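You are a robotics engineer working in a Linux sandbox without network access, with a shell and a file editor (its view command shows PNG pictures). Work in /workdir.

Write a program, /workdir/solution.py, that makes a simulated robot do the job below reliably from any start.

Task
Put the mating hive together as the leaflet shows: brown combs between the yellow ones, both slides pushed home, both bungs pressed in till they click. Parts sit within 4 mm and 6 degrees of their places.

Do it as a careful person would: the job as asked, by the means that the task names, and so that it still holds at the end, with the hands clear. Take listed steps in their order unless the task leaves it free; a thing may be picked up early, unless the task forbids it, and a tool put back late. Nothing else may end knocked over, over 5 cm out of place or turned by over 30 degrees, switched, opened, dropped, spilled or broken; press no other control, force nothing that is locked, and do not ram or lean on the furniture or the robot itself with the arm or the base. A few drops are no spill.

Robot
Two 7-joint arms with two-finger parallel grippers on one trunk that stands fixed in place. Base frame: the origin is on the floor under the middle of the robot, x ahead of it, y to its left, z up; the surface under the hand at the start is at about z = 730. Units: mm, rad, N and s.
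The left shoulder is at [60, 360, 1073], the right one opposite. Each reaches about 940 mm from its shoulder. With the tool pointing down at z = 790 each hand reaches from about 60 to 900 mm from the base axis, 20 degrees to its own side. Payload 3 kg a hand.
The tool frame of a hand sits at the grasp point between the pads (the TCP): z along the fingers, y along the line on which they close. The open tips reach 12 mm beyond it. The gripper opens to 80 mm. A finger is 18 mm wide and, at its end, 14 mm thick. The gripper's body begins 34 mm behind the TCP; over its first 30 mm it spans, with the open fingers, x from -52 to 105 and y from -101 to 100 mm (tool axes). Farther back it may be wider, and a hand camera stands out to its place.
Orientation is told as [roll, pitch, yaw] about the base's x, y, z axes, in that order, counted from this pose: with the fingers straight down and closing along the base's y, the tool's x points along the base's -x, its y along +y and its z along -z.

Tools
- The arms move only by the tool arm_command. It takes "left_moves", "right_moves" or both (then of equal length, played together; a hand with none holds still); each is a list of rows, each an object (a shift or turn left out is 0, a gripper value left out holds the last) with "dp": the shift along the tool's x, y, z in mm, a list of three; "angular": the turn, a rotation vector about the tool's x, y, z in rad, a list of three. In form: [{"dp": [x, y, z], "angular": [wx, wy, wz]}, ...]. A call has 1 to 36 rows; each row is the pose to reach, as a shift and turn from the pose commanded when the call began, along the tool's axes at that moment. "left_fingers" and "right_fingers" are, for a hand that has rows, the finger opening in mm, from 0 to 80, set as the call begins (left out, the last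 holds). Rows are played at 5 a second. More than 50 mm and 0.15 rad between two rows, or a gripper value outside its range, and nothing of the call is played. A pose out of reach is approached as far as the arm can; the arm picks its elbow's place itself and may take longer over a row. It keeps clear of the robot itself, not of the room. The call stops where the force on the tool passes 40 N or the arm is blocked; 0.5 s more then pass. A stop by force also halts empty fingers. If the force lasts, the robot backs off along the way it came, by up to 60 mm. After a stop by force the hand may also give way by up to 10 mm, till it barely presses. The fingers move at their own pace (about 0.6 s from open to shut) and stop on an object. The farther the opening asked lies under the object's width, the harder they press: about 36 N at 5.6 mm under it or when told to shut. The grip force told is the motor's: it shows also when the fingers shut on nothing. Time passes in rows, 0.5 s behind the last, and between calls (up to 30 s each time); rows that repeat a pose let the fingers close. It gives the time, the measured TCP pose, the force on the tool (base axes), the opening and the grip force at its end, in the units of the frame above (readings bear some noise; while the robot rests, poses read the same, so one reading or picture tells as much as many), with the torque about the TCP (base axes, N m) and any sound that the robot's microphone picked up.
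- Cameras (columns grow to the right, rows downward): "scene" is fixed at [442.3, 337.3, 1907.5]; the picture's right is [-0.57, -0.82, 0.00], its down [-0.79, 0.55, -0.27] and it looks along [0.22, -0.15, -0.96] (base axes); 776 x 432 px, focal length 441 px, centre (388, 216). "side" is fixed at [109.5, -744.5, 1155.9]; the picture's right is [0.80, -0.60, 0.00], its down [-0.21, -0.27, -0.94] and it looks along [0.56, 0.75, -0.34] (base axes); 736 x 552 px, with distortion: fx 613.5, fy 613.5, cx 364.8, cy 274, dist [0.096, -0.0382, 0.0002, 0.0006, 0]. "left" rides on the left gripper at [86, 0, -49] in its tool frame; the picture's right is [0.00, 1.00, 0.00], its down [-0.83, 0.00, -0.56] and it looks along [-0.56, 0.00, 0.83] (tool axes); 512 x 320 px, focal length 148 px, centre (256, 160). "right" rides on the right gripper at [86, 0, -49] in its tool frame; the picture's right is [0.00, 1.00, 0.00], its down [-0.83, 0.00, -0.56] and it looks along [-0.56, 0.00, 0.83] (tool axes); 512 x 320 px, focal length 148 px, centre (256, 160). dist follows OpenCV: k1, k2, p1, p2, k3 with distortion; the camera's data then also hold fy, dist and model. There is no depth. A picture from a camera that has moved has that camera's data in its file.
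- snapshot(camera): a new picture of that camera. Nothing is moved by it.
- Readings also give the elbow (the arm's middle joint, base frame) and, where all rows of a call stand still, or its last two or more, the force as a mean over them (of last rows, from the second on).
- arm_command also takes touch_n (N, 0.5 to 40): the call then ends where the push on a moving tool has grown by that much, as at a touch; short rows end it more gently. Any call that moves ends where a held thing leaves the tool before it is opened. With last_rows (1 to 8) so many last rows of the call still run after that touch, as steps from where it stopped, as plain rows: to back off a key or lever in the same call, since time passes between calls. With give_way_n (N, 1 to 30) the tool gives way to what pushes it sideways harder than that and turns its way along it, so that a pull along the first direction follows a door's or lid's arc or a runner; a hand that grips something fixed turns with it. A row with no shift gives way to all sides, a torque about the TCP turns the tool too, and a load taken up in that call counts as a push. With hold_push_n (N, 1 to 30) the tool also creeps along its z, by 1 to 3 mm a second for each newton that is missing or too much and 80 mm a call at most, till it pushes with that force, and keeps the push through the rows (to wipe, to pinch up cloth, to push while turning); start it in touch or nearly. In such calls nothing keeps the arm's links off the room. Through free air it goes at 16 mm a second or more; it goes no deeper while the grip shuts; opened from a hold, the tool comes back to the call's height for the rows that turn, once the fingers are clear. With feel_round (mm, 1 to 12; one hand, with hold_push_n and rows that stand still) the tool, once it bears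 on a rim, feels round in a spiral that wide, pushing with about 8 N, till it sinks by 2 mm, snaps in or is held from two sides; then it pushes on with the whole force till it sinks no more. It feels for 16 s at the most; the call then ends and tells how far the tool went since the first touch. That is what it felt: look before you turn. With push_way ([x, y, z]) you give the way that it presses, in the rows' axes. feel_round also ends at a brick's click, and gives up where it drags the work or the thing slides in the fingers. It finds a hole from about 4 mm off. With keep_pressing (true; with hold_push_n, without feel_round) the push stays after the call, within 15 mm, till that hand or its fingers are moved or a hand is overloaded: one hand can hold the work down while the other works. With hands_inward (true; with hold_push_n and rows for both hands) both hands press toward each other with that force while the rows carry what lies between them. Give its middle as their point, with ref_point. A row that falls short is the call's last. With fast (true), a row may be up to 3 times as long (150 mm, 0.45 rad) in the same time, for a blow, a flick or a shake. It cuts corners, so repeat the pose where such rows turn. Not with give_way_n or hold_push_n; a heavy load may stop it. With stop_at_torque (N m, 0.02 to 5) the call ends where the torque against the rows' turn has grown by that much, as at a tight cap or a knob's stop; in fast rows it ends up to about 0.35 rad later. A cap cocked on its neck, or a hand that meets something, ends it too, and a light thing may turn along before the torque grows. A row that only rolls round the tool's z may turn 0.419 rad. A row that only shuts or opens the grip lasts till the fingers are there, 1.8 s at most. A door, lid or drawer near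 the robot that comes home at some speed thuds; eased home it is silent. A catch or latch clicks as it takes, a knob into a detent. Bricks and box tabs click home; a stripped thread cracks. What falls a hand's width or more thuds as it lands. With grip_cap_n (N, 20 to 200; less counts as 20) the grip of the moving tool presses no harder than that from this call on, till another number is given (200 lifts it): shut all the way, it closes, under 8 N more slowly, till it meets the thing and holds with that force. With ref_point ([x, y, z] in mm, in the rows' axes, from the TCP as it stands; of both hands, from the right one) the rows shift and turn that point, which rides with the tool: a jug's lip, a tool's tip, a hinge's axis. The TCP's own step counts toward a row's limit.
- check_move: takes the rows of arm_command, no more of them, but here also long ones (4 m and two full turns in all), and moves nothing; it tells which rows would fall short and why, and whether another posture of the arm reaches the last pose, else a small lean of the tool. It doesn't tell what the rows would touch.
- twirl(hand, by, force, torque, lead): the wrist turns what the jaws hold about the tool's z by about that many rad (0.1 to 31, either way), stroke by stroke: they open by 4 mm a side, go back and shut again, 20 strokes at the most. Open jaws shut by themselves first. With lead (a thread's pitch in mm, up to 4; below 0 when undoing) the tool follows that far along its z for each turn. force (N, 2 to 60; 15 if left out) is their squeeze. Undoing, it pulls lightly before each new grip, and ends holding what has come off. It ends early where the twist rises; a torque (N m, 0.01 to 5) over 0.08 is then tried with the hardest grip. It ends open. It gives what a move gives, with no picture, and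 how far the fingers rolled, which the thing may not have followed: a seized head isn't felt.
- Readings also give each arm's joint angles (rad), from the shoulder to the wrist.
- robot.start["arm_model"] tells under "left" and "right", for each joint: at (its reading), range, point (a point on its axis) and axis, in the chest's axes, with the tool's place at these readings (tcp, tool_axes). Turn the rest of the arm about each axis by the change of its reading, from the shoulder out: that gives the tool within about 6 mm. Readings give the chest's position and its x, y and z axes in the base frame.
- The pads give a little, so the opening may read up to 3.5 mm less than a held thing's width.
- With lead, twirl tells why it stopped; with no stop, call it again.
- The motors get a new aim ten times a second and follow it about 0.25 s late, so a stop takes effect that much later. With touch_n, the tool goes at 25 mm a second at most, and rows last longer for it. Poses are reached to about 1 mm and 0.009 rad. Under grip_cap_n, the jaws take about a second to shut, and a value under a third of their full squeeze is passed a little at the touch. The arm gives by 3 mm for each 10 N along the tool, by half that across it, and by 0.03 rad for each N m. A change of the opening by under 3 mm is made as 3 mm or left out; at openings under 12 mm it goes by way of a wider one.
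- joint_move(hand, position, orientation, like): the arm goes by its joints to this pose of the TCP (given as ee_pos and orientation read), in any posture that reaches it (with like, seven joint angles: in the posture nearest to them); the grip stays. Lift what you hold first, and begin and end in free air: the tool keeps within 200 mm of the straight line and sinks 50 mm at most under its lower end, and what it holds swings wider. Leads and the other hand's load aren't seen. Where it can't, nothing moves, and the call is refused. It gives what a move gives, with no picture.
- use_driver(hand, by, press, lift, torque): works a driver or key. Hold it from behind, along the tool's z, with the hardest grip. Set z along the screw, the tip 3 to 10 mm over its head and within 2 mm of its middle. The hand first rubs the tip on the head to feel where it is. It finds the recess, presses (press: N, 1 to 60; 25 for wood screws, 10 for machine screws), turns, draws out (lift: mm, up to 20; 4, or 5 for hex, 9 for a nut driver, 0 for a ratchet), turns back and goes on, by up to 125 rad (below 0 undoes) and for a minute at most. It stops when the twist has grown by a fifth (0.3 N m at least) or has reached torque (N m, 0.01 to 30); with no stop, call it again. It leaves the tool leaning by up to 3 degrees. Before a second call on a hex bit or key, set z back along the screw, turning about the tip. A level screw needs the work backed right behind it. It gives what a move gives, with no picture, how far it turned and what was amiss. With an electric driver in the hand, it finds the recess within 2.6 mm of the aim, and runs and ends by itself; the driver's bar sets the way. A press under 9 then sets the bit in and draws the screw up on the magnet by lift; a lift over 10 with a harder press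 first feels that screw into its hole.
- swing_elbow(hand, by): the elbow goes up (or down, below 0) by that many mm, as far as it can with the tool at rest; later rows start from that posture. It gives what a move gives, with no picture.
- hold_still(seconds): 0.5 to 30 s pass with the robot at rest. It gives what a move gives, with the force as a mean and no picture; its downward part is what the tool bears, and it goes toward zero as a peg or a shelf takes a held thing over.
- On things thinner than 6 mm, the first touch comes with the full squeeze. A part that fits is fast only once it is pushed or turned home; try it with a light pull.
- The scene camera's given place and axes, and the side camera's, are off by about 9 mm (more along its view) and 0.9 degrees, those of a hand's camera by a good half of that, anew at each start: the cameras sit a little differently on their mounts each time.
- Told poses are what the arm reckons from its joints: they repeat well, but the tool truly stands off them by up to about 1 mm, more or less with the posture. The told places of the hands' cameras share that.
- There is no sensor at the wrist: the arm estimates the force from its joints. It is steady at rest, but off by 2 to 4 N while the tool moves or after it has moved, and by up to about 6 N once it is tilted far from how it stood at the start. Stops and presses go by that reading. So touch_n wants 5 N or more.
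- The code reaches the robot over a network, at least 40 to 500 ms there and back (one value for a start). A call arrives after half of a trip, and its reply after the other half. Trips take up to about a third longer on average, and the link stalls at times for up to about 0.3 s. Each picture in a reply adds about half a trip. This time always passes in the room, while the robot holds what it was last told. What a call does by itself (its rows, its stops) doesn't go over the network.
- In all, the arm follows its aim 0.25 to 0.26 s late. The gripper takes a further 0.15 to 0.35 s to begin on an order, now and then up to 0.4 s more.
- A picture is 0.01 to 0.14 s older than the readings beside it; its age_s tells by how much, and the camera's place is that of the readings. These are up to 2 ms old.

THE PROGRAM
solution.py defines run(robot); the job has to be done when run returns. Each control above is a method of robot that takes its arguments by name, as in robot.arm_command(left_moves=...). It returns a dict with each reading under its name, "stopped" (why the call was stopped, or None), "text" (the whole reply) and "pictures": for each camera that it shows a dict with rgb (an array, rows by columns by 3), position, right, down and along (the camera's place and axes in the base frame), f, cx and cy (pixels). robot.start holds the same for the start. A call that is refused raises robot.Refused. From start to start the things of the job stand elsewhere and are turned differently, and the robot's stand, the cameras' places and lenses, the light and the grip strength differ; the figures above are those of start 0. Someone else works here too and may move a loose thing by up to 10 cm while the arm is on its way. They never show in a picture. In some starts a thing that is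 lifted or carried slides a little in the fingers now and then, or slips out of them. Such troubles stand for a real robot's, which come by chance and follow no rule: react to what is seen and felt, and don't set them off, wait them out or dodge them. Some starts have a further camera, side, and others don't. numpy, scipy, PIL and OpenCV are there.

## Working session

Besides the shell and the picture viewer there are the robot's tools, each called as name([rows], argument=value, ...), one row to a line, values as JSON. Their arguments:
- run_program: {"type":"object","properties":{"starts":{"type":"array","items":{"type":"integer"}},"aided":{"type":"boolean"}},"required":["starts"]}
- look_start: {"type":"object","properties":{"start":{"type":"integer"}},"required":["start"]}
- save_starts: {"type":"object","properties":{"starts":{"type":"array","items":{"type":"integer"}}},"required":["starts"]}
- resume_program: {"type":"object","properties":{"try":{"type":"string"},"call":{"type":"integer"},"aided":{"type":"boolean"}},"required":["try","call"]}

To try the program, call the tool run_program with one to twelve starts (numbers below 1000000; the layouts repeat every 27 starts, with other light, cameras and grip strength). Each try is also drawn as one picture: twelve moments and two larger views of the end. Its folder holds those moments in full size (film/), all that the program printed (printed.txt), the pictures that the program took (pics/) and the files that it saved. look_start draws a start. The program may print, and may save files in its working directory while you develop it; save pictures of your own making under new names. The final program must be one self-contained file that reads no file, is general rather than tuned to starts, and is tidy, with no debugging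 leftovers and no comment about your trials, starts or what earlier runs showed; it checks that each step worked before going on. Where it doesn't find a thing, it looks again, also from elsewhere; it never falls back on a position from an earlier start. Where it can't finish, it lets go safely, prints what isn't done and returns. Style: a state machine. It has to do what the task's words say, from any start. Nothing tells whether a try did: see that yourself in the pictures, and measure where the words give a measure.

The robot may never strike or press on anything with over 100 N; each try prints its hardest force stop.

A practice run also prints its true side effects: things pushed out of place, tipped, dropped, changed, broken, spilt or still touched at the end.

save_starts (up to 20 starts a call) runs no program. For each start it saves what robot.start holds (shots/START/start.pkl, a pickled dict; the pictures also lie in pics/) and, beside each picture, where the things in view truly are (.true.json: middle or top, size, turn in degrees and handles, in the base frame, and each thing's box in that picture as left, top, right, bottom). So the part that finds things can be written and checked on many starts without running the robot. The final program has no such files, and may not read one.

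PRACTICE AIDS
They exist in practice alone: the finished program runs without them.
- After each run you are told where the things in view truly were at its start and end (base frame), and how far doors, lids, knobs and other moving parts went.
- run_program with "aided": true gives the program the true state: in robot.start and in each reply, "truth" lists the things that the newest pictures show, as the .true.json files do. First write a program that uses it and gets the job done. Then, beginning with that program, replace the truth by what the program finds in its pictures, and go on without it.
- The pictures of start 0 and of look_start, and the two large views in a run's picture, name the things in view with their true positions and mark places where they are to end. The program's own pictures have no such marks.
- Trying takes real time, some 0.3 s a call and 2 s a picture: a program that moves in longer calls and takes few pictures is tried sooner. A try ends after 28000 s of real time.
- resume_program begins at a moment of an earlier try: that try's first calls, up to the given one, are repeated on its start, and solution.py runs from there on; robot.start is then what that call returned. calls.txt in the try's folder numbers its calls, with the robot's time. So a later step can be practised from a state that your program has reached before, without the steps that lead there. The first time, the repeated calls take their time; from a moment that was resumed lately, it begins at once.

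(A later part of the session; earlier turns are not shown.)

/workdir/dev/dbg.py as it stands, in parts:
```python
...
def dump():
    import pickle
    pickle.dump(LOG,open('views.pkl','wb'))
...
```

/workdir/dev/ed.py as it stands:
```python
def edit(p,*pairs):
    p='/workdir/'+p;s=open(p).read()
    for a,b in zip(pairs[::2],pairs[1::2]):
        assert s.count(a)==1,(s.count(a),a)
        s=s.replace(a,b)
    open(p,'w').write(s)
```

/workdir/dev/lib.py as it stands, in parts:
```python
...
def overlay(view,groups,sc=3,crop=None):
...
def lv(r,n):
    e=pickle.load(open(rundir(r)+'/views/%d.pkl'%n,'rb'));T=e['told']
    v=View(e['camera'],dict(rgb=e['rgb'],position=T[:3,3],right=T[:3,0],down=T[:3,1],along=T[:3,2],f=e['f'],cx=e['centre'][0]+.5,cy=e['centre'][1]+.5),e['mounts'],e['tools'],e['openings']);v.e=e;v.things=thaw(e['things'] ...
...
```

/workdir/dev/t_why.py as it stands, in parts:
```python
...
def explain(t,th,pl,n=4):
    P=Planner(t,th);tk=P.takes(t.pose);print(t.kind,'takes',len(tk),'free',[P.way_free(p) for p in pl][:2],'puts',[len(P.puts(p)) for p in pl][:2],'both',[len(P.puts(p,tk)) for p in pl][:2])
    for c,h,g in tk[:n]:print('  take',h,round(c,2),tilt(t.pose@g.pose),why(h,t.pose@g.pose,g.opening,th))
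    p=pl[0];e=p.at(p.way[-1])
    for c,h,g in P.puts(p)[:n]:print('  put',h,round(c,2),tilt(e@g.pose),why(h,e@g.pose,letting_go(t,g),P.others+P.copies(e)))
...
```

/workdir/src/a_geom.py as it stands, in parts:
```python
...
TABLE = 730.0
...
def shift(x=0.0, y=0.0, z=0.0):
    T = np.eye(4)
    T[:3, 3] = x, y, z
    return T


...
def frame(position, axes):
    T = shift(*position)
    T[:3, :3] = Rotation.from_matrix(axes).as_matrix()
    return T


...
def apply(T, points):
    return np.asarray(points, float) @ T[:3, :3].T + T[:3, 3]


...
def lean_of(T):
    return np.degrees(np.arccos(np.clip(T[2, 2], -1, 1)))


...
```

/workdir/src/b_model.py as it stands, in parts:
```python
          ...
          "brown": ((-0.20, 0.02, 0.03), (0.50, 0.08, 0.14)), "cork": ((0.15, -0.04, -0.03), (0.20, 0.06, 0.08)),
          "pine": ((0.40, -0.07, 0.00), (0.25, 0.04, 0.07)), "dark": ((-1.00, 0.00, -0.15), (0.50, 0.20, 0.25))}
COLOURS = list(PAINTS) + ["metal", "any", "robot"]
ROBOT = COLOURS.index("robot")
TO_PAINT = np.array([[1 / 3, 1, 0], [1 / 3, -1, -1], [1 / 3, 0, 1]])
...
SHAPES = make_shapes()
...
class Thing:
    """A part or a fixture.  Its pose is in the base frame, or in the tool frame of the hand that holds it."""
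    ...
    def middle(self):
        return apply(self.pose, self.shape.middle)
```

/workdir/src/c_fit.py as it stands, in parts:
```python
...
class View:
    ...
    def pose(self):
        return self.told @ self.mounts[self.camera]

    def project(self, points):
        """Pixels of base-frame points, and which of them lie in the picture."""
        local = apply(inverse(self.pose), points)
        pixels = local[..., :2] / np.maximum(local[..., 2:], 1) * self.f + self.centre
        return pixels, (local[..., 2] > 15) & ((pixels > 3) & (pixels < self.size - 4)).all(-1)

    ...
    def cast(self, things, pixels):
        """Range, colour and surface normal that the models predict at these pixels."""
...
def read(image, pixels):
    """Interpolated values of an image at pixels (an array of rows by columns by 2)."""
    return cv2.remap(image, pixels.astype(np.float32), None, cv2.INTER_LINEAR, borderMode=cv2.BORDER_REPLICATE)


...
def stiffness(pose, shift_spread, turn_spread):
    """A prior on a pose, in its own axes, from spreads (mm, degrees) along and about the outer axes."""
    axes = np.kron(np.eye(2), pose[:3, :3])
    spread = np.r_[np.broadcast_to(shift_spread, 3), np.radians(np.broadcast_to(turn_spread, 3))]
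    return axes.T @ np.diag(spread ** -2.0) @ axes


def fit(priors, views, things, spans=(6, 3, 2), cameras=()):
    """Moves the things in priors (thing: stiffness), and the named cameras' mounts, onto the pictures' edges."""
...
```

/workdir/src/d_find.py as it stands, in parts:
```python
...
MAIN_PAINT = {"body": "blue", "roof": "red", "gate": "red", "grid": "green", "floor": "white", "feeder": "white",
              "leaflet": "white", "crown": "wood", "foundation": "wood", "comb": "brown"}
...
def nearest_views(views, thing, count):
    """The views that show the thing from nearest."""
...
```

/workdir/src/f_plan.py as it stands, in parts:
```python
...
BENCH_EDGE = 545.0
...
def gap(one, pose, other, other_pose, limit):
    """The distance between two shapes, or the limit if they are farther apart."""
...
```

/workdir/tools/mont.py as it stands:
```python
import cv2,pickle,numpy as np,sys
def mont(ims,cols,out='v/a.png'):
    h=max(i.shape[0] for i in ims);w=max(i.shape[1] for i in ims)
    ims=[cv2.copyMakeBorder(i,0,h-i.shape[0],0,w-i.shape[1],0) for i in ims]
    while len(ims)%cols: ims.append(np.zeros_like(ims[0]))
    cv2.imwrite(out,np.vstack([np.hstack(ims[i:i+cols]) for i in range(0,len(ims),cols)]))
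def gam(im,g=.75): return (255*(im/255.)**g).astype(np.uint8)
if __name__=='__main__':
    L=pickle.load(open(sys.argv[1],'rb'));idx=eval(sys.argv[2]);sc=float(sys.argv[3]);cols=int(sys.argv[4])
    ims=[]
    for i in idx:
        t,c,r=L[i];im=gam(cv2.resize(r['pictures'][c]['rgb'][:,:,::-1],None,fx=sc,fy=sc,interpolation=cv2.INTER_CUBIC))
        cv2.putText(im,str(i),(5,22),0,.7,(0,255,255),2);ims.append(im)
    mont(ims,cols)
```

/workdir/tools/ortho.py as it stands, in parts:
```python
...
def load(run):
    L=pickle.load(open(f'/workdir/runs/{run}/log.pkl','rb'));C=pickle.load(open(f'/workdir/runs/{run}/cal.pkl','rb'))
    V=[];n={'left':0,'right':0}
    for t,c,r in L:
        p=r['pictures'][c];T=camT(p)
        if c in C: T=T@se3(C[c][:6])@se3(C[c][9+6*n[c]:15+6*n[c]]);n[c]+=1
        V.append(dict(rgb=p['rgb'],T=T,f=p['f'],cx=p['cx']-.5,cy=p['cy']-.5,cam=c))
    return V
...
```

```bash
cd /workdir; python - <<'EOF'
import pickle,glob,numpy as np
np.set_printoptions(suppress=True)
for d in sorted(glob.glob('runs/029*')):
    for i,e in enumerate(pickle.load(open(d+'/drops.pkl','rb'))):
        w=e['was'][:3,3]
        print(d[9:],i,e['kind'],e['k'],w.round(),e['views'][2:3],[(tuple(int(c) for c in u['centre']),int(u['yaw']),u['tilt']) for u in e['truth'] if not(abs(u['centre'][2]-794)<1 and u['tilt']<2)])
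print(e['truth'][0])
EOF
```

```text
start16 0 gate 11 [730. -15. 874.] [41] [((702, -42, 746), 178, 91)]
start16 1 grid 13 [781. -70. 867.] [79] [((783, -85, 868), -87, 41)]
start16 2 feeder 8 [ 655. -257.  867.] [103] [((477, -71, 23), -25, 89)]
start16 3 comb 14 [780.  25. 867.] [127] [((784, 24, 857), -91, 35)]
start16 4 comb 9 [704. 153. 867.] [150] [((-22, -166, 100), -106, 82), ((784, 24, 857), -91, 35)]
start16 5 comb 16 [674. 200. 891.] [172] [((766, 297, 746), -162, 90), ((-22, -166, 100), -106, 82), ((784, 24, 857), -91, 35)]
start16 6 foundation 13 [661. 194. 890.] [194] [((816, 238, 755), -59, 97)]
start16 7 foundation 11 [762. 110. 867.] [216] [((328, 151, 155), -124, 71), ((816, 238, 755), -59, 97)]
start19 0 gate 18 [802. 137. 873.] [54] [((804, 54, 761), 106, 90)]
start19 1 grid 11 [772. -96. 867.] [90] [((470, -117, 736), -24, 122)]
start19 2 feeder 16 [808. -95. 867.] [113] [((793, -69, 799), 20, 89)]
start19 3 comb 8 [720. 126. 867.] [137] [((683, 170, 776), -81, 0)]
start19 4 comb 7 [682. 221. 866.] [160] [((652, 200, 783), -106, 19), ((684, 139, 775), -65, 22)]
start19 5 comb 13 [668. 260. 889.] [182] [((610, 360, 846), 91, 100), ((652, 200, 783), -106, 19), ((684, 139, 775), -65, 22)]
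start19 6 foundation 16 [792. -14. 867.] [205] [((803, 16, 860), -94, 36)]
start20 0 gate 8 [ 665. -158.  918.] [58] [((618, -199, 743), -7, 90)]
start20 1 grid 13 [789. -73. 867.] [95] [((788, -78, 868), -86, 46)]
start20 2 comb 16 [789.  22. 866.] [126] [((784, 57, 803), 21, 82)]
start20 3 comb 16 [671. 211. 888.] [148] [((694, 189, 785), 129, 81), ((784, 57, 803), 21, 82)]
start20 4 comb 16 [681. 220. 891.] [170] [((868, 228, 743), -43, 97), ((710, 176, 758), 118, 87), ((784, 56, 803), 21, 82)]
start20 5 foundation 10 [645. 191. 890.] [192] [((605, 269, 784), -147, 3)]
start20 6 foundation 17 [789.  92. 867.] [214] [((607, 271, 784), -147, 0), ((774, 115, 901), -92, 0)]
start20 7 bung 7 [629.  -4. 832.] [291] [((581, -22, 751), -86, 93), ((757, -394, 741), 28, 0)]
start20 8 bung 14 [693. 169. 812.] [333] [((581, -22, 751), -86, 93), ((666, 138, 746), 37, 44)]
start24 0 gate 7 [ 707. -144.  873.] [54] [((656, -145, 737), -83, 64)]
start24 1 grid 14 [809. -80. 867.] [92] [((821, -15, 751), -10, 90)]
start24 2 comb 5 [635. 164. 867.] [127] [((592, 202, 800), -76, 1)]
start24 3 comb 10 [639. 220. 889.] [149] [((594, 286, 845), -103, 40), ((592, 200, 800), -77, 4)]
start24 4 bung 6 [617. -91. 851.] [257] [((615, -420, 741), -20, 0), ((535, -161, 741), 2, 0)]
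start24 5 bung 13 [639.  95. 831.] [298] [((613, 47, 758), -3, 0), ((527, -161, 741), 5, 0)]
start4 0 gate 17 [798. 142. 872.] [40] [((819, 112, 753), -111, 68)]
start4 1 grid 9 [ 730. -121.  867.] [77] [((735, -212, 784), -179, 90)]
start4 2 feeder 5 [ 687. -244.  867.] [100] [((641, -250, 779), -93, 0)]
start4 3 comb 6 [660. 359. 887.] [123] [((651, 374, 801), -94, 8)]
start4 4 comb 13 [782. 102. 868.] [146] [((652, 375, 801), -95, 7), ((622, 190, 747), 26, 82)]
start4 5 comb 7 [668. 413. 887.] [168] [((652, 453, 801), -95, 0), ((652, 375, 801), -95, 6), ((622, 190, 747), 26, 82)]
start4 6 bung 16 [806. -96. 877.] [256] [((574, -318, 741), 35, 0), ((788, -129, 874), -33, 0)]
start4 7 bung 17 [706. -38. 878.] [291] [((665, -73, 741), -2, 0), ((788, -129, 874), -33, 0)]
start8 0 gate 12 [731. -69. 872.] [55] [((700, -53, 736), -124, 72)]
start8 1 grid 16 [794. -71. 867.] [90] [((795, -85, 868), -81, 46)]
start8 2 feeder 11 [ 713. -251.  867.] [113] [((655, -294, 805), -85, 0)]
start8 3 comb 15 [786.  23. 867.] [138] [((790, 22, 799), 30, 83)]
start8 4 comb 6 [671. 116. 867.] [163] [((790, 22, 799), 30, 83), ((599, 157, 845), -98, 41)]
start8 5 comb 9 [654. 248. 889.] [185] [((765, 304, 747), -136, 89), ((790, 22, 799), 30, 83), ((599, 157, 845), -98, 41)]
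start8 6 bung 13 [ 721. -316.  898.] [287] [((620, -491, 741), -14, 0), ((756, -409, 741), 72, 180)]
start8 7 bung 6 [ 636. -453.  882.] [310] [((590, -490, 747), -100, 93), ((756, -409, 741), 72, 180)]
{'name': 'cork bung', 'centre': [590.0, -490.0, 747.0], 'size': [34.0, 34.0, 23.0], 'yaw': -100.0, 'tilt': 93, 'foot_top_z': [725.0, 768.0]}
```

```bash
cd /workdir && cat > dev/drops.py <<'EOF'
exec(open('/workdir/dev/lib.py').read())
def all_drops():
    out=[]
    for d in sorted(glob.glob('/workdir/runs/029*')):
        seen=[]
        for i,e in enumerate(pickle.load(open(d+'/drops.pkl','rb'))):
            r=d.split('/')[-1];v=lv(r,e['views'][0]);known=[t.middle for t in v.things if t.kind==e['kind']]+[c for k,c in seen if k==e['kind']]
            u=max(e['truth'],key=lambda u:min([np.linalg.norm(np.array(u['centre'])-m) for m in known]+[999]))
            e.update(run=r,i=i,true=u,name='%s.%d'%(r[9:],i),earlier=list(seen));seen.append((e['kind'],np.array(u['centre'])));out.append(e)
    return out
def crop_at(im,px,sc,w=150,h=120):
    im=cv2.copyMakeBorder(im,999,999,999,999,0);x,y=(np.clip(px,0,(512,320))*sc+999).astype(int);return np.ascontiguousarray(im[y-h:y+h,x-w:x+w])
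EOF
cat > /tmp/s1.py <<'EOF'
exec(open('/workdir/dev/drops.py').read())
ims=[]
for e in all_drops():
    if e['kind'] not in sys.argv[1].split(',') or e['true']['centre'][2]<700: continue
    V=[lv(e['run'],n) for n in e['views'][2:]];c=np.array(e['true']['centre'])
    V.sort(key=lambda v:np.linalg.norm(v.project(c)[0]-(256,110))+999*(not v.project(c)[1]))
    v=V[0];im=crop_at(overlay(v,[],2),v.project(c)[0],2);cv2.putText(im,e['name']+' '+e['kind'][:4],(3,18),0,.6,(0,255,255),2);ims.append(im)
mont(ims,6)
EOF
python /tmp/s1.py comb,foundation,grid
```

```text
(no output)
```

View /workdir/v/a.png

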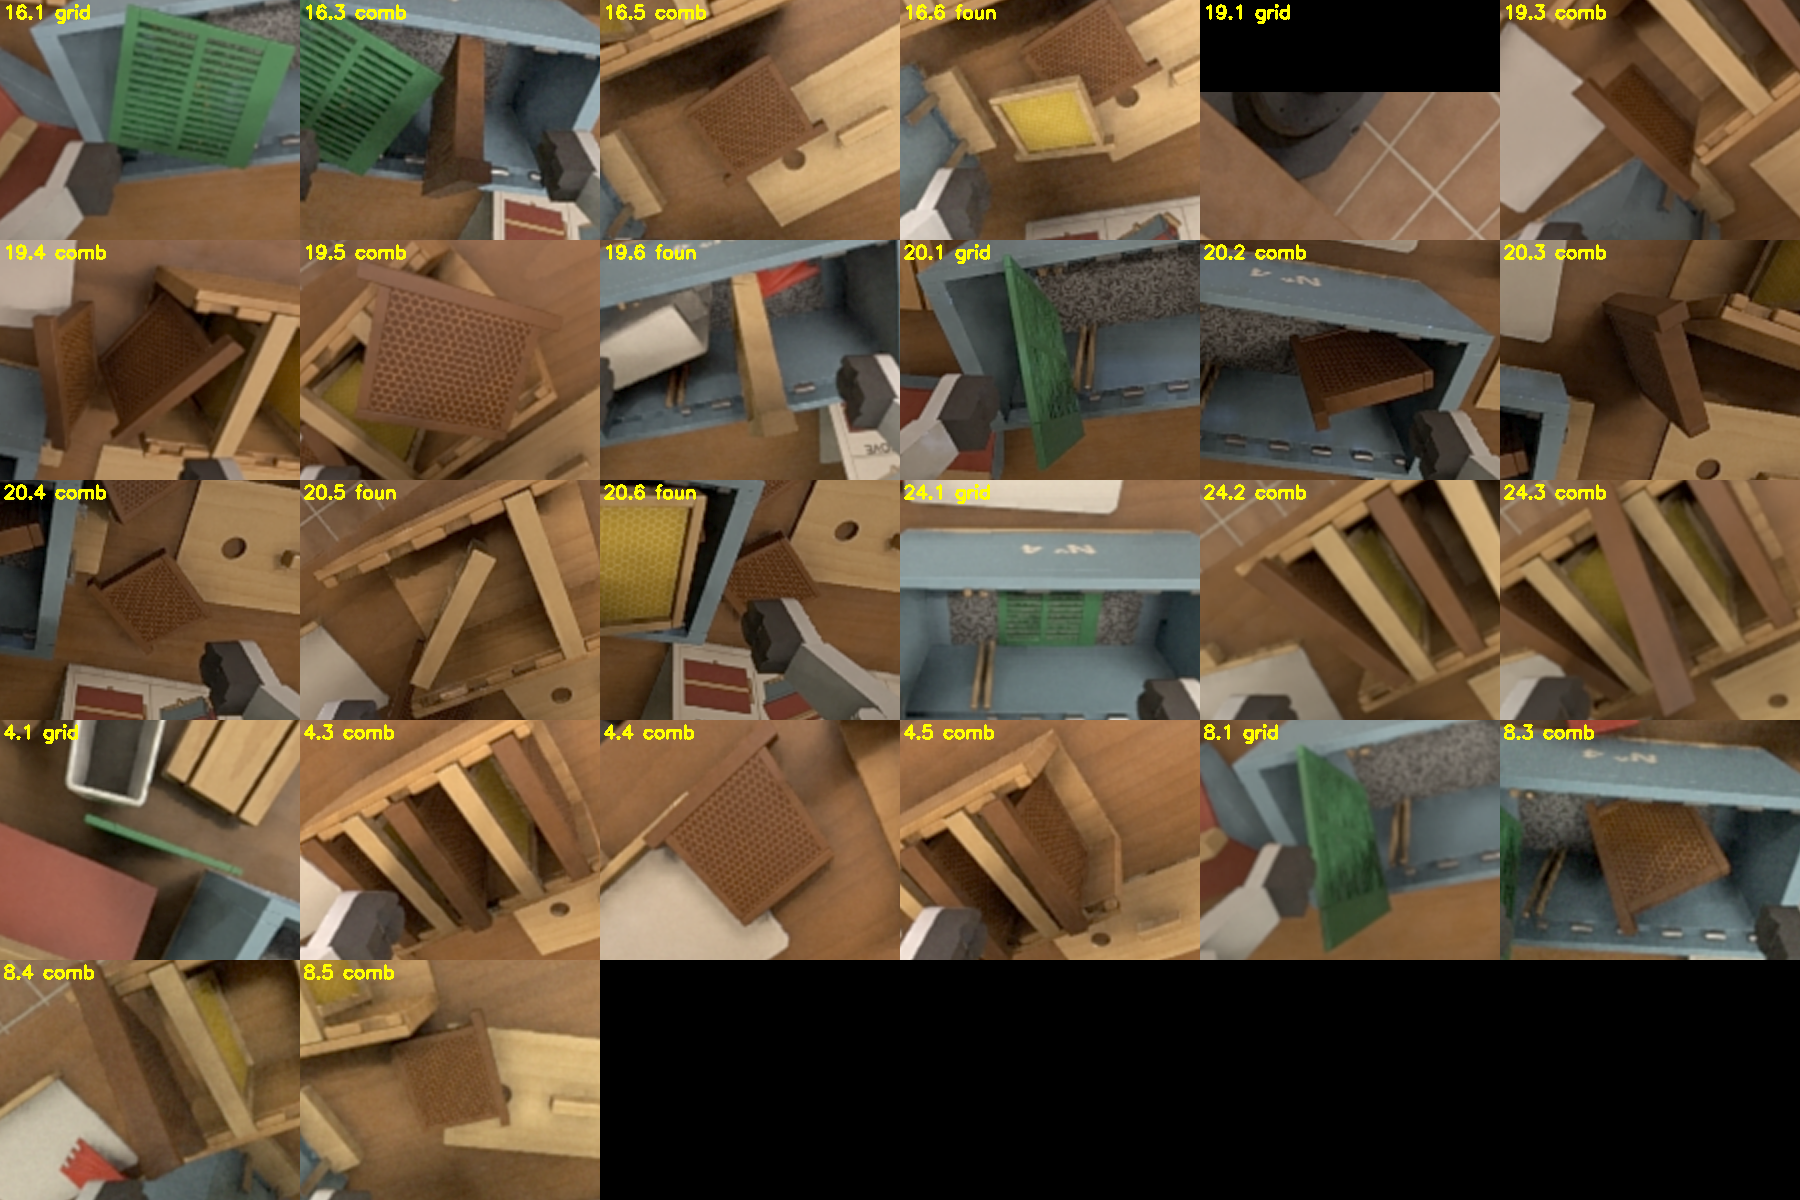

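```bash
cd /workdir && cat > /tmp/s2.py <<'EOF'
exec(open('/workdir/dev/drops.py').read())
np.set_printoptions(precision=2,suppress=True,linewidth=200)
def logs_of(v):
    coarse = np.stack(np.meshgrid(*(np.arange(1.5, n, 4) for n in v.size)), -1)
    colour = v.cast(v.things, coarse.reshape(-1, 2))[1].reshape(coarse.shape[:2])
    logs = np.log(v.rgb + 6) @ TO_PAINT.astype(np.float32)
    bench = read(logs, coarse)[cv2.erode((colour == 0).astype('u1'),np.ones((3,3)))>0]
    typical = np.array([4.2, 0.46, -0.47])
    for width in (0.15, 0.08, 0.05, 0.05):
        weight = np.exp(-0.5 * (((bench - typical) / [6 * width, width, 1.5 * width]) ** 2).sum(1))
        typical = (weight @ bench + typical) / (weight.sum() + 1)
    return logs-typical,colour,coarse
ims=[]
for e in all_drops():
    if e['name'] not in ('16.5','16.6','19.3','19.5','20.2','20.3','20.4','4.4','8.3','8.5','20.7','8.7'): continue
    V=[lv(e['run'],n) for n in e['views'][2:]];c=np.array(e['true']['centre'])
    V.sort(key=lambda v:np.linalg.norm(v.project(c)[0]-(256,110))+999*(not v.project(c)[1]))
    v=V[0];L,col,co=logs_of(v);p=v.project(c)[0].astype(int);L=cv2.GaussianBlur(L,(0,0),1)
    S=L[p[1]-4:p[1]+5,p[0]-4:p[0]+5].reshape(-1,3);T=read(L,co)[col==0]
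    print(e['name'],e['kind'],S.mean(0),S.std(0),'table',np.percentile(T,[10,90],axis=0).T.ravel())
    for k,g in ((1,600),(2,500)):
        im=np.clip(128+g*L[...,k],0,255).astype('u1');im=cv2.cvtColor(cv2.resize(im,None,fx=1.5,fy=1.5),cv2.COLOR_GRAY2BGR);ims.append(crop_at(im,p,1.5))
mont(ims,6)
EOF
python /tmp/s2.py
```

```text
16.5 comb [-0.52  0.13 -0.17] [0.03 0.01 0.03] table [-0.84  0.24 -0.04  0.07 -0.16  0.09]
16.6 foundation [ 0.11 -0.14 -0.62] [0.04 0.01 0.02] table [-0.86  0.2  -0.05  0.07 -0.19  0.08]
19.3 comb [-0.87  0.19 -0.42] [0.03 0.01 0.04] table [-0.44  0.29 -0.03  0.02 -0.08  0.09]
19.5 comb [-0.22  0.06  0.01] [0.05 0.01 0.02] table [-0.4   0.22 -0.04  0.03 -0.1   0.11]
20.2 comb [-1.08  0.22  0.11] [0.05 0.02 0.03] table [-0.36  0.27 -0.07  0.04 -0.09  0.18]
20.3 comb [-0.83  0.04  0.07] [0.05 0.02 0.05] table [-0.68  0.25 -0.07  0.07 -0.09  0.18]
20.4 comb [-0.27  0.13 -0.15] [0.04 0.01 0.02] table [-0.5   0.31 -0.07  0.1  -0.12  0.16]
20.7 bung [ 0.25 -0.    0.06] [0.17 0.02 0.04] table [-0.32  0.28 -0.06  0.03 -0.08  0.14]
4.4 comb [-0.15  0.06  0.03] [0.03 0.01 0.02] table [-0.3   0.27 -0.29  0.03 -0.07  0.24]
8.3 comb [-0.51  0.15 -0.29] [0.04 0.01 0.08] table [-0.34  0.51 -0.28  0.02 -0.07  0.34]
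8.5 comb [-0.6   0.14 -0.25] [0.03 0.01 0.02] table [-0.81  0.19 -0.04  0.07 -0.19  0.08]
8.7 bung [-0.02  0.02 -0.04] [0.19 0.01 0.03] table [-0.42  0.2  -0.04  0.02 -0.09  0.11]
```

View /workdir/v/a.png

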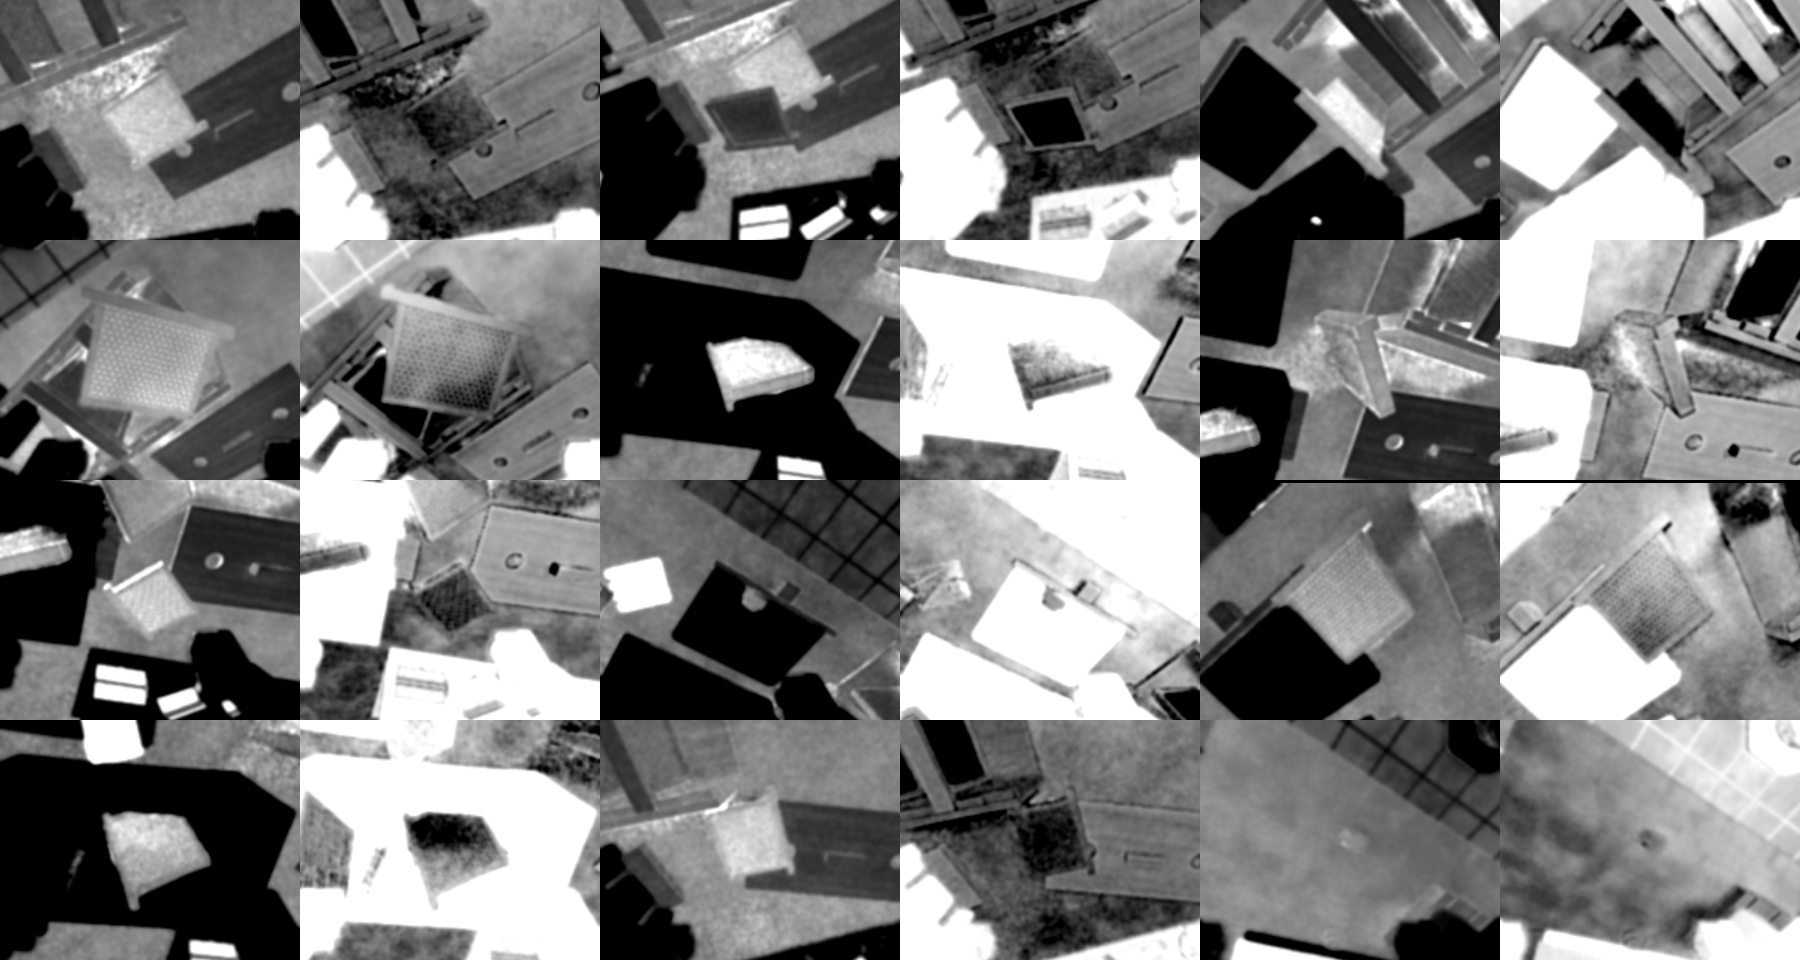

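```bash
cd /workdir && cat > /tmp/e5.py <<'EOF'
exec(open('/workdir/dev/ed.py').read())
edit('src/b_model.py','''"dark": ((-1.00, 0.00, -0.15), (0.50, 0.20, 0.25))}''','''"dark": ((-1.00, 0.00, -0.15), (0.50, 0.20, 0.25)),
          "wax": ((-0.45, 0.11, -0.08), (0.45, 0.055, 0.22)), "yellow": ((0.00, -0.14, -0.62), (0.60, 0.08, 0.25))}''')
EOF
python /tmp/e5.py
cat > src/d_hunt.py <<'EOF'


class Hunt:
    """Searches for a fallen thing, however it lies, by what the things that are known don't explain."""

    PAINTS = {"comb": ("wax",), "foundation": ("wood", "yellow"), "roof": ("red", "blue", "wood"), "floor": ("white", "wood"),
              "bung": ("cork",)}

    def __init__(self, kind, views, known):
        self.kind, self.shape, self.views, self.known = kind, SHAPES[kind], views, known
        self.random = np.random.default_rng(0)
        self.maps = [self._evidence(view) for view in views]
        chosen = self.random.permutation(len(self.shape.skin))[:120]
        self.skin, self.normals = self.shape.skin[chosen] - self.shape.middle, self.shape.skin_normals[chosen]

    def _evidence(self, view):
        """For every other pixel: the range of what is known there, and how much better the thing's paints fit."""
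        pixels = np.stack(np.meshgrid(*(np.arange(0, n, 2.0) for n in view.size)), -1)
        reach, colour, _ = (a.reshape(*pixels.shape[:2], -1)[..., 0] for a in view.cast(self.known, pixels.reshape(-1, 2)))
        paints = [cv2.blur(layer, (3, 3))[::2, ::2] for layer in view.paints[:len(PAINTS)]]
        own = np.max([paints[COLOURS.index(name)] for name in self.PAINTS.get(self.kind) or [MAIN_PAINT[self.kind]]], 0)
        known = np.zeros_like(own)
        for k, name in enumerate(COLOURS):
            fits = paints[k] if name in PAINTS else np.maximum(paints[0], 0.3)
            fits = np.maximum(fits, paints[COLOURS.index({"brown": "wax", "wood": "yellow", "pine": "table"}.get(name, name))]) if name in PAINTS else fits
            known = np.maximum(known, fits * cv2.dilate((colour == k).astype(np.uint8), np.ones((3, 3))))
        return reach, (own - known - 0.05) / (own + known + 0.2) * (colour != ROBOT)

    def _seen(self, points, normals=None):
        """The evidence at these points, over the views that show them."""
        total = 0
        for view, (reach, evidence) in zip(self.views, self.maps):
            pixels, inside = view.project(points)
            j, i = np.moveaxis((pixels * inside[..., None] / 2 + 0.5).astype(int), -1, 0)
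            way = view.pose[:3, 3] - points
            distance = np.linalg.norm(way, axis=-1)
            facing = 1 if normals is None else np.maximum((way * normals).sum(-1), 0) / distance
            total = total + evidence[i, j] * facing * (inside & (distance < reach[i, j] + 3)) * 250 / np.maximum(distance, 250)
        return total

    def _score(self, middles, turns):
        axes = turns.as_matrix().transpose(0, 2, 1)
        points = self.skin @ axes + middles[:, None]
        sunk = np.maximum(TABLE - points[..., 2].min(1), 0)
        return self._seen(points, self.normals @ axes).mean(1) - sunk / 40

    def poses(self, spot, radius, count=900):
        """The poses that explain the most, found by a random search that narrows down."""
        points = np.r_[spot[:2], TABLE + 100] + self.random.uniform(-1, 1, (150000, 3)) * (radius, radius, 100)
        points = points[points[:, 0] > BENCH_EDGE - 40]
        points = points[np.argsort(-self._seen(points))[:int(count * self.shape.radius / 15)]]
        middles, turns = self.random.permutation(points)[:count], Rotation.random(count, self.random.integers(9))
        for stage, spread in enumerate((1.0, 0.6, 0.35, 0.2, 0.1)):
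            scores = self._score(middles, turns)
            for _ in range(10 + 12 * stage):
                steps = self.random.normal(size=(len(scores), 6)) * spread * self.random.random((len(scores), 1))
                trial = middles + steps[:, :3] * self.shape.radius / 3, Rotation.from_rotvec(steps[:, 3:] / 2) * turns
                tried = self._score(*trial)
                better = (tried > scores)[:, None]
                middles, scores = np.where(better, trial[0], middles), np.maximum(scores, tried)
                turns = Rotation.from_quat(np.where(better, trial[1].as_quat(), turns.as_quat()))
            keep, quats = [], turns.as_quat()
            for k in np.argsort(-scores):
                alike = (np.linalg.norm(middles[keep] - middles[k], axis=1) < self.shape.radius / 3) & (abs(quats[keep] @ quats[k]) > 0.97)
                keep += [k] * int(not alike.any())
            keep = keep[:len(scores) // 2]
            middles, turns, scores = middles[keep], turns[keep], scores[keep]
        return [frame(middle, axes) @ shift(*-self.shape.middle) for middle, axes in zip(middles, turns.as_matrix())]

    def rate(self, thing):
        """Fits a candidate's edges; gives how well its edges and paints hold, less what it overlaps."""
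        fit({thing: stiffness(thing.pose, 8, 10)}, nearest_views(self.views, thing, 5), self.known + [thing], (7, 4, 2))
        thing.paint = self._score(thing.middle[None], Rotation.from_matrix(thing.pose[None, :3, :3]))[0]
        overlap = -min(gap(self.shape, thing.pose, other.shape, other.pose, 0) for other in self.known)
        return (thing.match + thing.weakest) * max(thing.paint, 0.01) ** 0.3 * thing.seen ** 0.15 * 0.93 ** max(overlap - 3, 0)

    def find(self, spot, radius):
        candidates = [Thing(self.kind, pose) for pose in self.poses(spot, radius)[:20]]
        return sorted(((self.rate(thing), thing) for thing in candidates), key=lambda r: -r[0])
EOF
cat > dev/t_hunt.py <<'EOF'
exec(open('/workdir/dev/drops.py').read())
np.set_printoptions(precision=0,suppress=True,linewidth=200)
part=int(sys.argv[1]);only=sys.argv[2].split(',') if len(sys.argv)>2 else None
good=pickle.load(open('/workdir/dev/good.pkl','rb')) if os.path.exists('/workdir/dev/good.pkl') else {}
E=[e for e in all_drops() if e['true']['centre'][2]>700 and e['true']['centre'][0]>500]
for n,e in enumerate([e for e in E if not only or e['kind'] in only or e['name'] in only]):
    if n%2!=part: continue
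    V=[lv(e['run'],k) for k in e['views']]
    known=V[0].things+[Thing(o['kind'],good[o['name']]) for o in E if o['run']==e['run'] and o['i']<e['i'] and o['name'] in good]
    t0=time.time();H=Hunt(e['kind'],V,known);R=H.find(apply(e['was'],SHAPES[e['kind']].middle),200);c=np.array(e['true']['centre'])
    ok=lambda t:np.linalg.norm(t.middle-c)<6 and abs(lean_of(t.pose)-e['true']['tilt'])<8
    r,t=R[0];k=[i for i,(_,u) in enumerate(R) if ok(u)]
    print(e['name'].ljust(5),e['kind'][:5].ljust(5),'OK ' if ok(t) else 'BAD',k[:1],'%.0fs r%.2f m%.2f w%.2f p%.2f n%d'%(time.time()-t0,r,t.match,t.weakest,t.paint,t.seen),t.middle-c,'%d/%d'%(lean_of(t.pose),e['true']['tilt']),'' if ok(t) or not k else 'r%.2f m%.2f w%.2f p%.2f'%(R[k[0]][0],R[k[0]][1].match,R[k[0]][1].weakest,R[k[0]][1].paint),flush=True)
    pickle.dump((t.pose,ok(t),R[k[0]][1].pose if k else None),open('/tmp/hunt_%s.pkl'%e['name'],'wb'))
EOF
cat > dev/th <<'EOF'
#!/bin/bash
cd /workdir; export OMP_NUM_THREADS=1; (python dev/t_hunt.py 0 $1 >/tmp/h0 2>&1 & python dev/t_hunt.py 1 $1 >/tmp/h1 2>&1; wait); sort -k2,2 -k1,1 /tmp/h0 /tmp/h1
EOF
chmod +x dev/th; time dev/th
```

```text
4.6   bung  OK  [0] 4s r1.74 m0.68 w0.56 p0.32 n94 [-1. -1.  0.] 1/0 
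4.7   bung  BAD [] 4s r1.37 m0.60 w0.53 p0.21 n80 [125. -55. 136.] 86/0 
8.6   bung  BAD [] 4s r1.02 m0.47 w0.40 p0.18 n94 [  2. 267. 140.] 132/180 
8.7   bung  BAD [] 4s r0.63 m0.69 w0.50 p0.14 n11 [279. 102.  56.] 142/93 
4.3   comb  BAD [] 5s r1.22 m0.51 w0.42 p0.34 n319 [-2. -4. -5.] 172/8 
4.4   comb  BAD [] 5s r0.79 m0.45 w0.38 p0.12 n384 [104. 144.  33.] 37/82 
4.5   comb  BAD [] 5s r1.22 m0.52 w0.43 p0.30 n340 [ -7. -69.  12.] 166/0 
8.3   comb  OK  [0] 5s r2.41 m0.70 w0.62 p0.39 n365 [-0.  0. -1.] 82/83 
8.4   comb  BAD [] 5s r1.98 m0.52 w0.46 p0.47 n493 [-0.  2.  2.] 120/41 
8.5   comb  OK  [0] 5s r2.49 m0.69 w0.63 p0.46 n323 [-0.  1. -2.] 90/89 
4.2   feede BAD [2] 6s r3.73 m0.72 w0.63 p0.85 n1208 [-0.  1.  1.] 89/0 r3.71 m0.74 w0.72 p0.76
8.2   feede OK  [0] 6s r3.37 m0.69 w0.65 p0.70 n929 [-1. -0.  0.] 0/0 
4.0   gate  BAD [] 5s r1.65 m0.59 w0.40 p0.43 n168 [213. 108.  23.] 82/68 
8.0   gate  OK  [0] 5s r3.30 m0.74 w0.67 p1.02 n283 [-0.  0.  0.] 72/72 
4.1   grid  OK  [0] 5s r2.33 m0.69 w0.59 p0.40 n342 [-0. -0. -0.] 89/90 
8.1   grid  BAD [1] 5s r2.76 m0.67 w0.61 p0.61 n438 [-1. -0. -1.] 134/46 r2.73 m0.67 w0.60 p0.62
20.7  bung  OK  [0] 4s r1.93 m0.73 w0.63 p0.32 n102 [-1.  0. -0.] 93/93 
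20.8  bung  BAD [] 4s r1.37 m0.74 w0.66 p0.11 n77 [ -87. -158.    3.] 92/44 
24.4  bung  BAD [] 4s r0.19 m0.20 w0.50 p-0.00 n2 [265. 126.  60.] 75/0 
24.5  bung  BAD [] 4s r1.39 m0.57 w0.49 p0.23 n111 [ 1. -1.  3.] 77/0 
16.3  comb  OK  [0] 5s r1.74 m0.55 w0.49 p0.33 n420 [ 2. -0. -2.] 42/35 
16.5  comb  OK  [0] 5s r2.39 m0.68 w0.58 p0.46 n360 [ 2. -1.  2.] 97/90 
19.3  comb  BAD [] 5s r1.59 m0.58 w0.38 p0.26 n448 [ 1.  1. -1.] 179/0 
19.4  comb  BAD [] 5s r1.50 m0.39 w0.38 p0.47 n410 [ 24. -39. -11.] 101/19 
19.5  comb  BAD [] 5s r1.57 m0.43 w0.37 p0.51 n334 [  60. -191.  -63.] 69/100 
20.2  comb  BAD [] 5s r1.17 m0.43 w0.36 p0.17 n502 [-91. 179. -10.] 33/82 
20.3  comb  BAD [] 5s r1.68 m0.53 w0.42 p0.35 n395 [2. 4. 1.] 178/81 
20.4  comb  OK  [0] 5s r1.70 m0.60 w0.56 p0.20 n340 [ 0. -2. -2.] 91/97 
24.2  comb  BAD [] 5s r1.48 m0.51 w0.47 p0.47 n306 [ -1.  -3. -21.] 167/1 
24.3  comb  BAD [] 5s r1.52 m0.42 w0.37 p0.46 n392 [  9.  -9. -31.] 88/40 
19.2  feede OK  [0] 6s r2.76 m0.74 w0.69 p0.36 n619 [-2.  3. -1.] 92/89 
16.6  found OK  [0] 5s r2.35 m0.77 w0.69 p0.28 n306 [-1. -0.  0.] 97/97 
19.6  found OK  [0] 5s r2.26 m0.70 w0.66 p0.27 n424 [ 0.  1. -1.] 36/36 
20.5  found BAD [] 5s r1.11 m0.54 w0.39 p0.09 n459 [-1. 10.  0.] 2/3 
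20.6  found BAD [] 5s r1.49 m0.46 w0.42 p0.31 n419 [ 21. -57. -65.] 57/0 
16.0  gate  OK  [0] 5s r3.48 m0.76 w0.68 p1.07 n307 [-0. -0. -2.] 89/91 
19.0  gate  BAD [] 5s r1.48 m0.48 w0.46 p0.37 n149 [165.  98.  26.] 86/90 
20.0  gate  OK  [0] 5s r3.54 m0.77 w0.71 p1.01 n327 [-1. -0. -0.] 90/90 
24.0  gate  OK  [0] 5s r3.34 m0.78 w0.70 p0.88 n296 [ 1. -1. -0.] 62/64 
16.1  grid  BAD [] 5s r1.55 m0.48 w0.33 p0.41 n461 [-2. -0. -2.] 131/41 
20.1  grid  OK  [0] 5s r2.61 m0.68 w0.59 p0.53 n444 [-1. -0. -0.] 45/46 
24.1  grid  OK  [0] 5s r2.09 m0.72 w0.59 p0.34 n189 [ 2. -3. -3.] 92/90 
real	1m45.877s
user	3m26.026s
sys	0m0.398s
```

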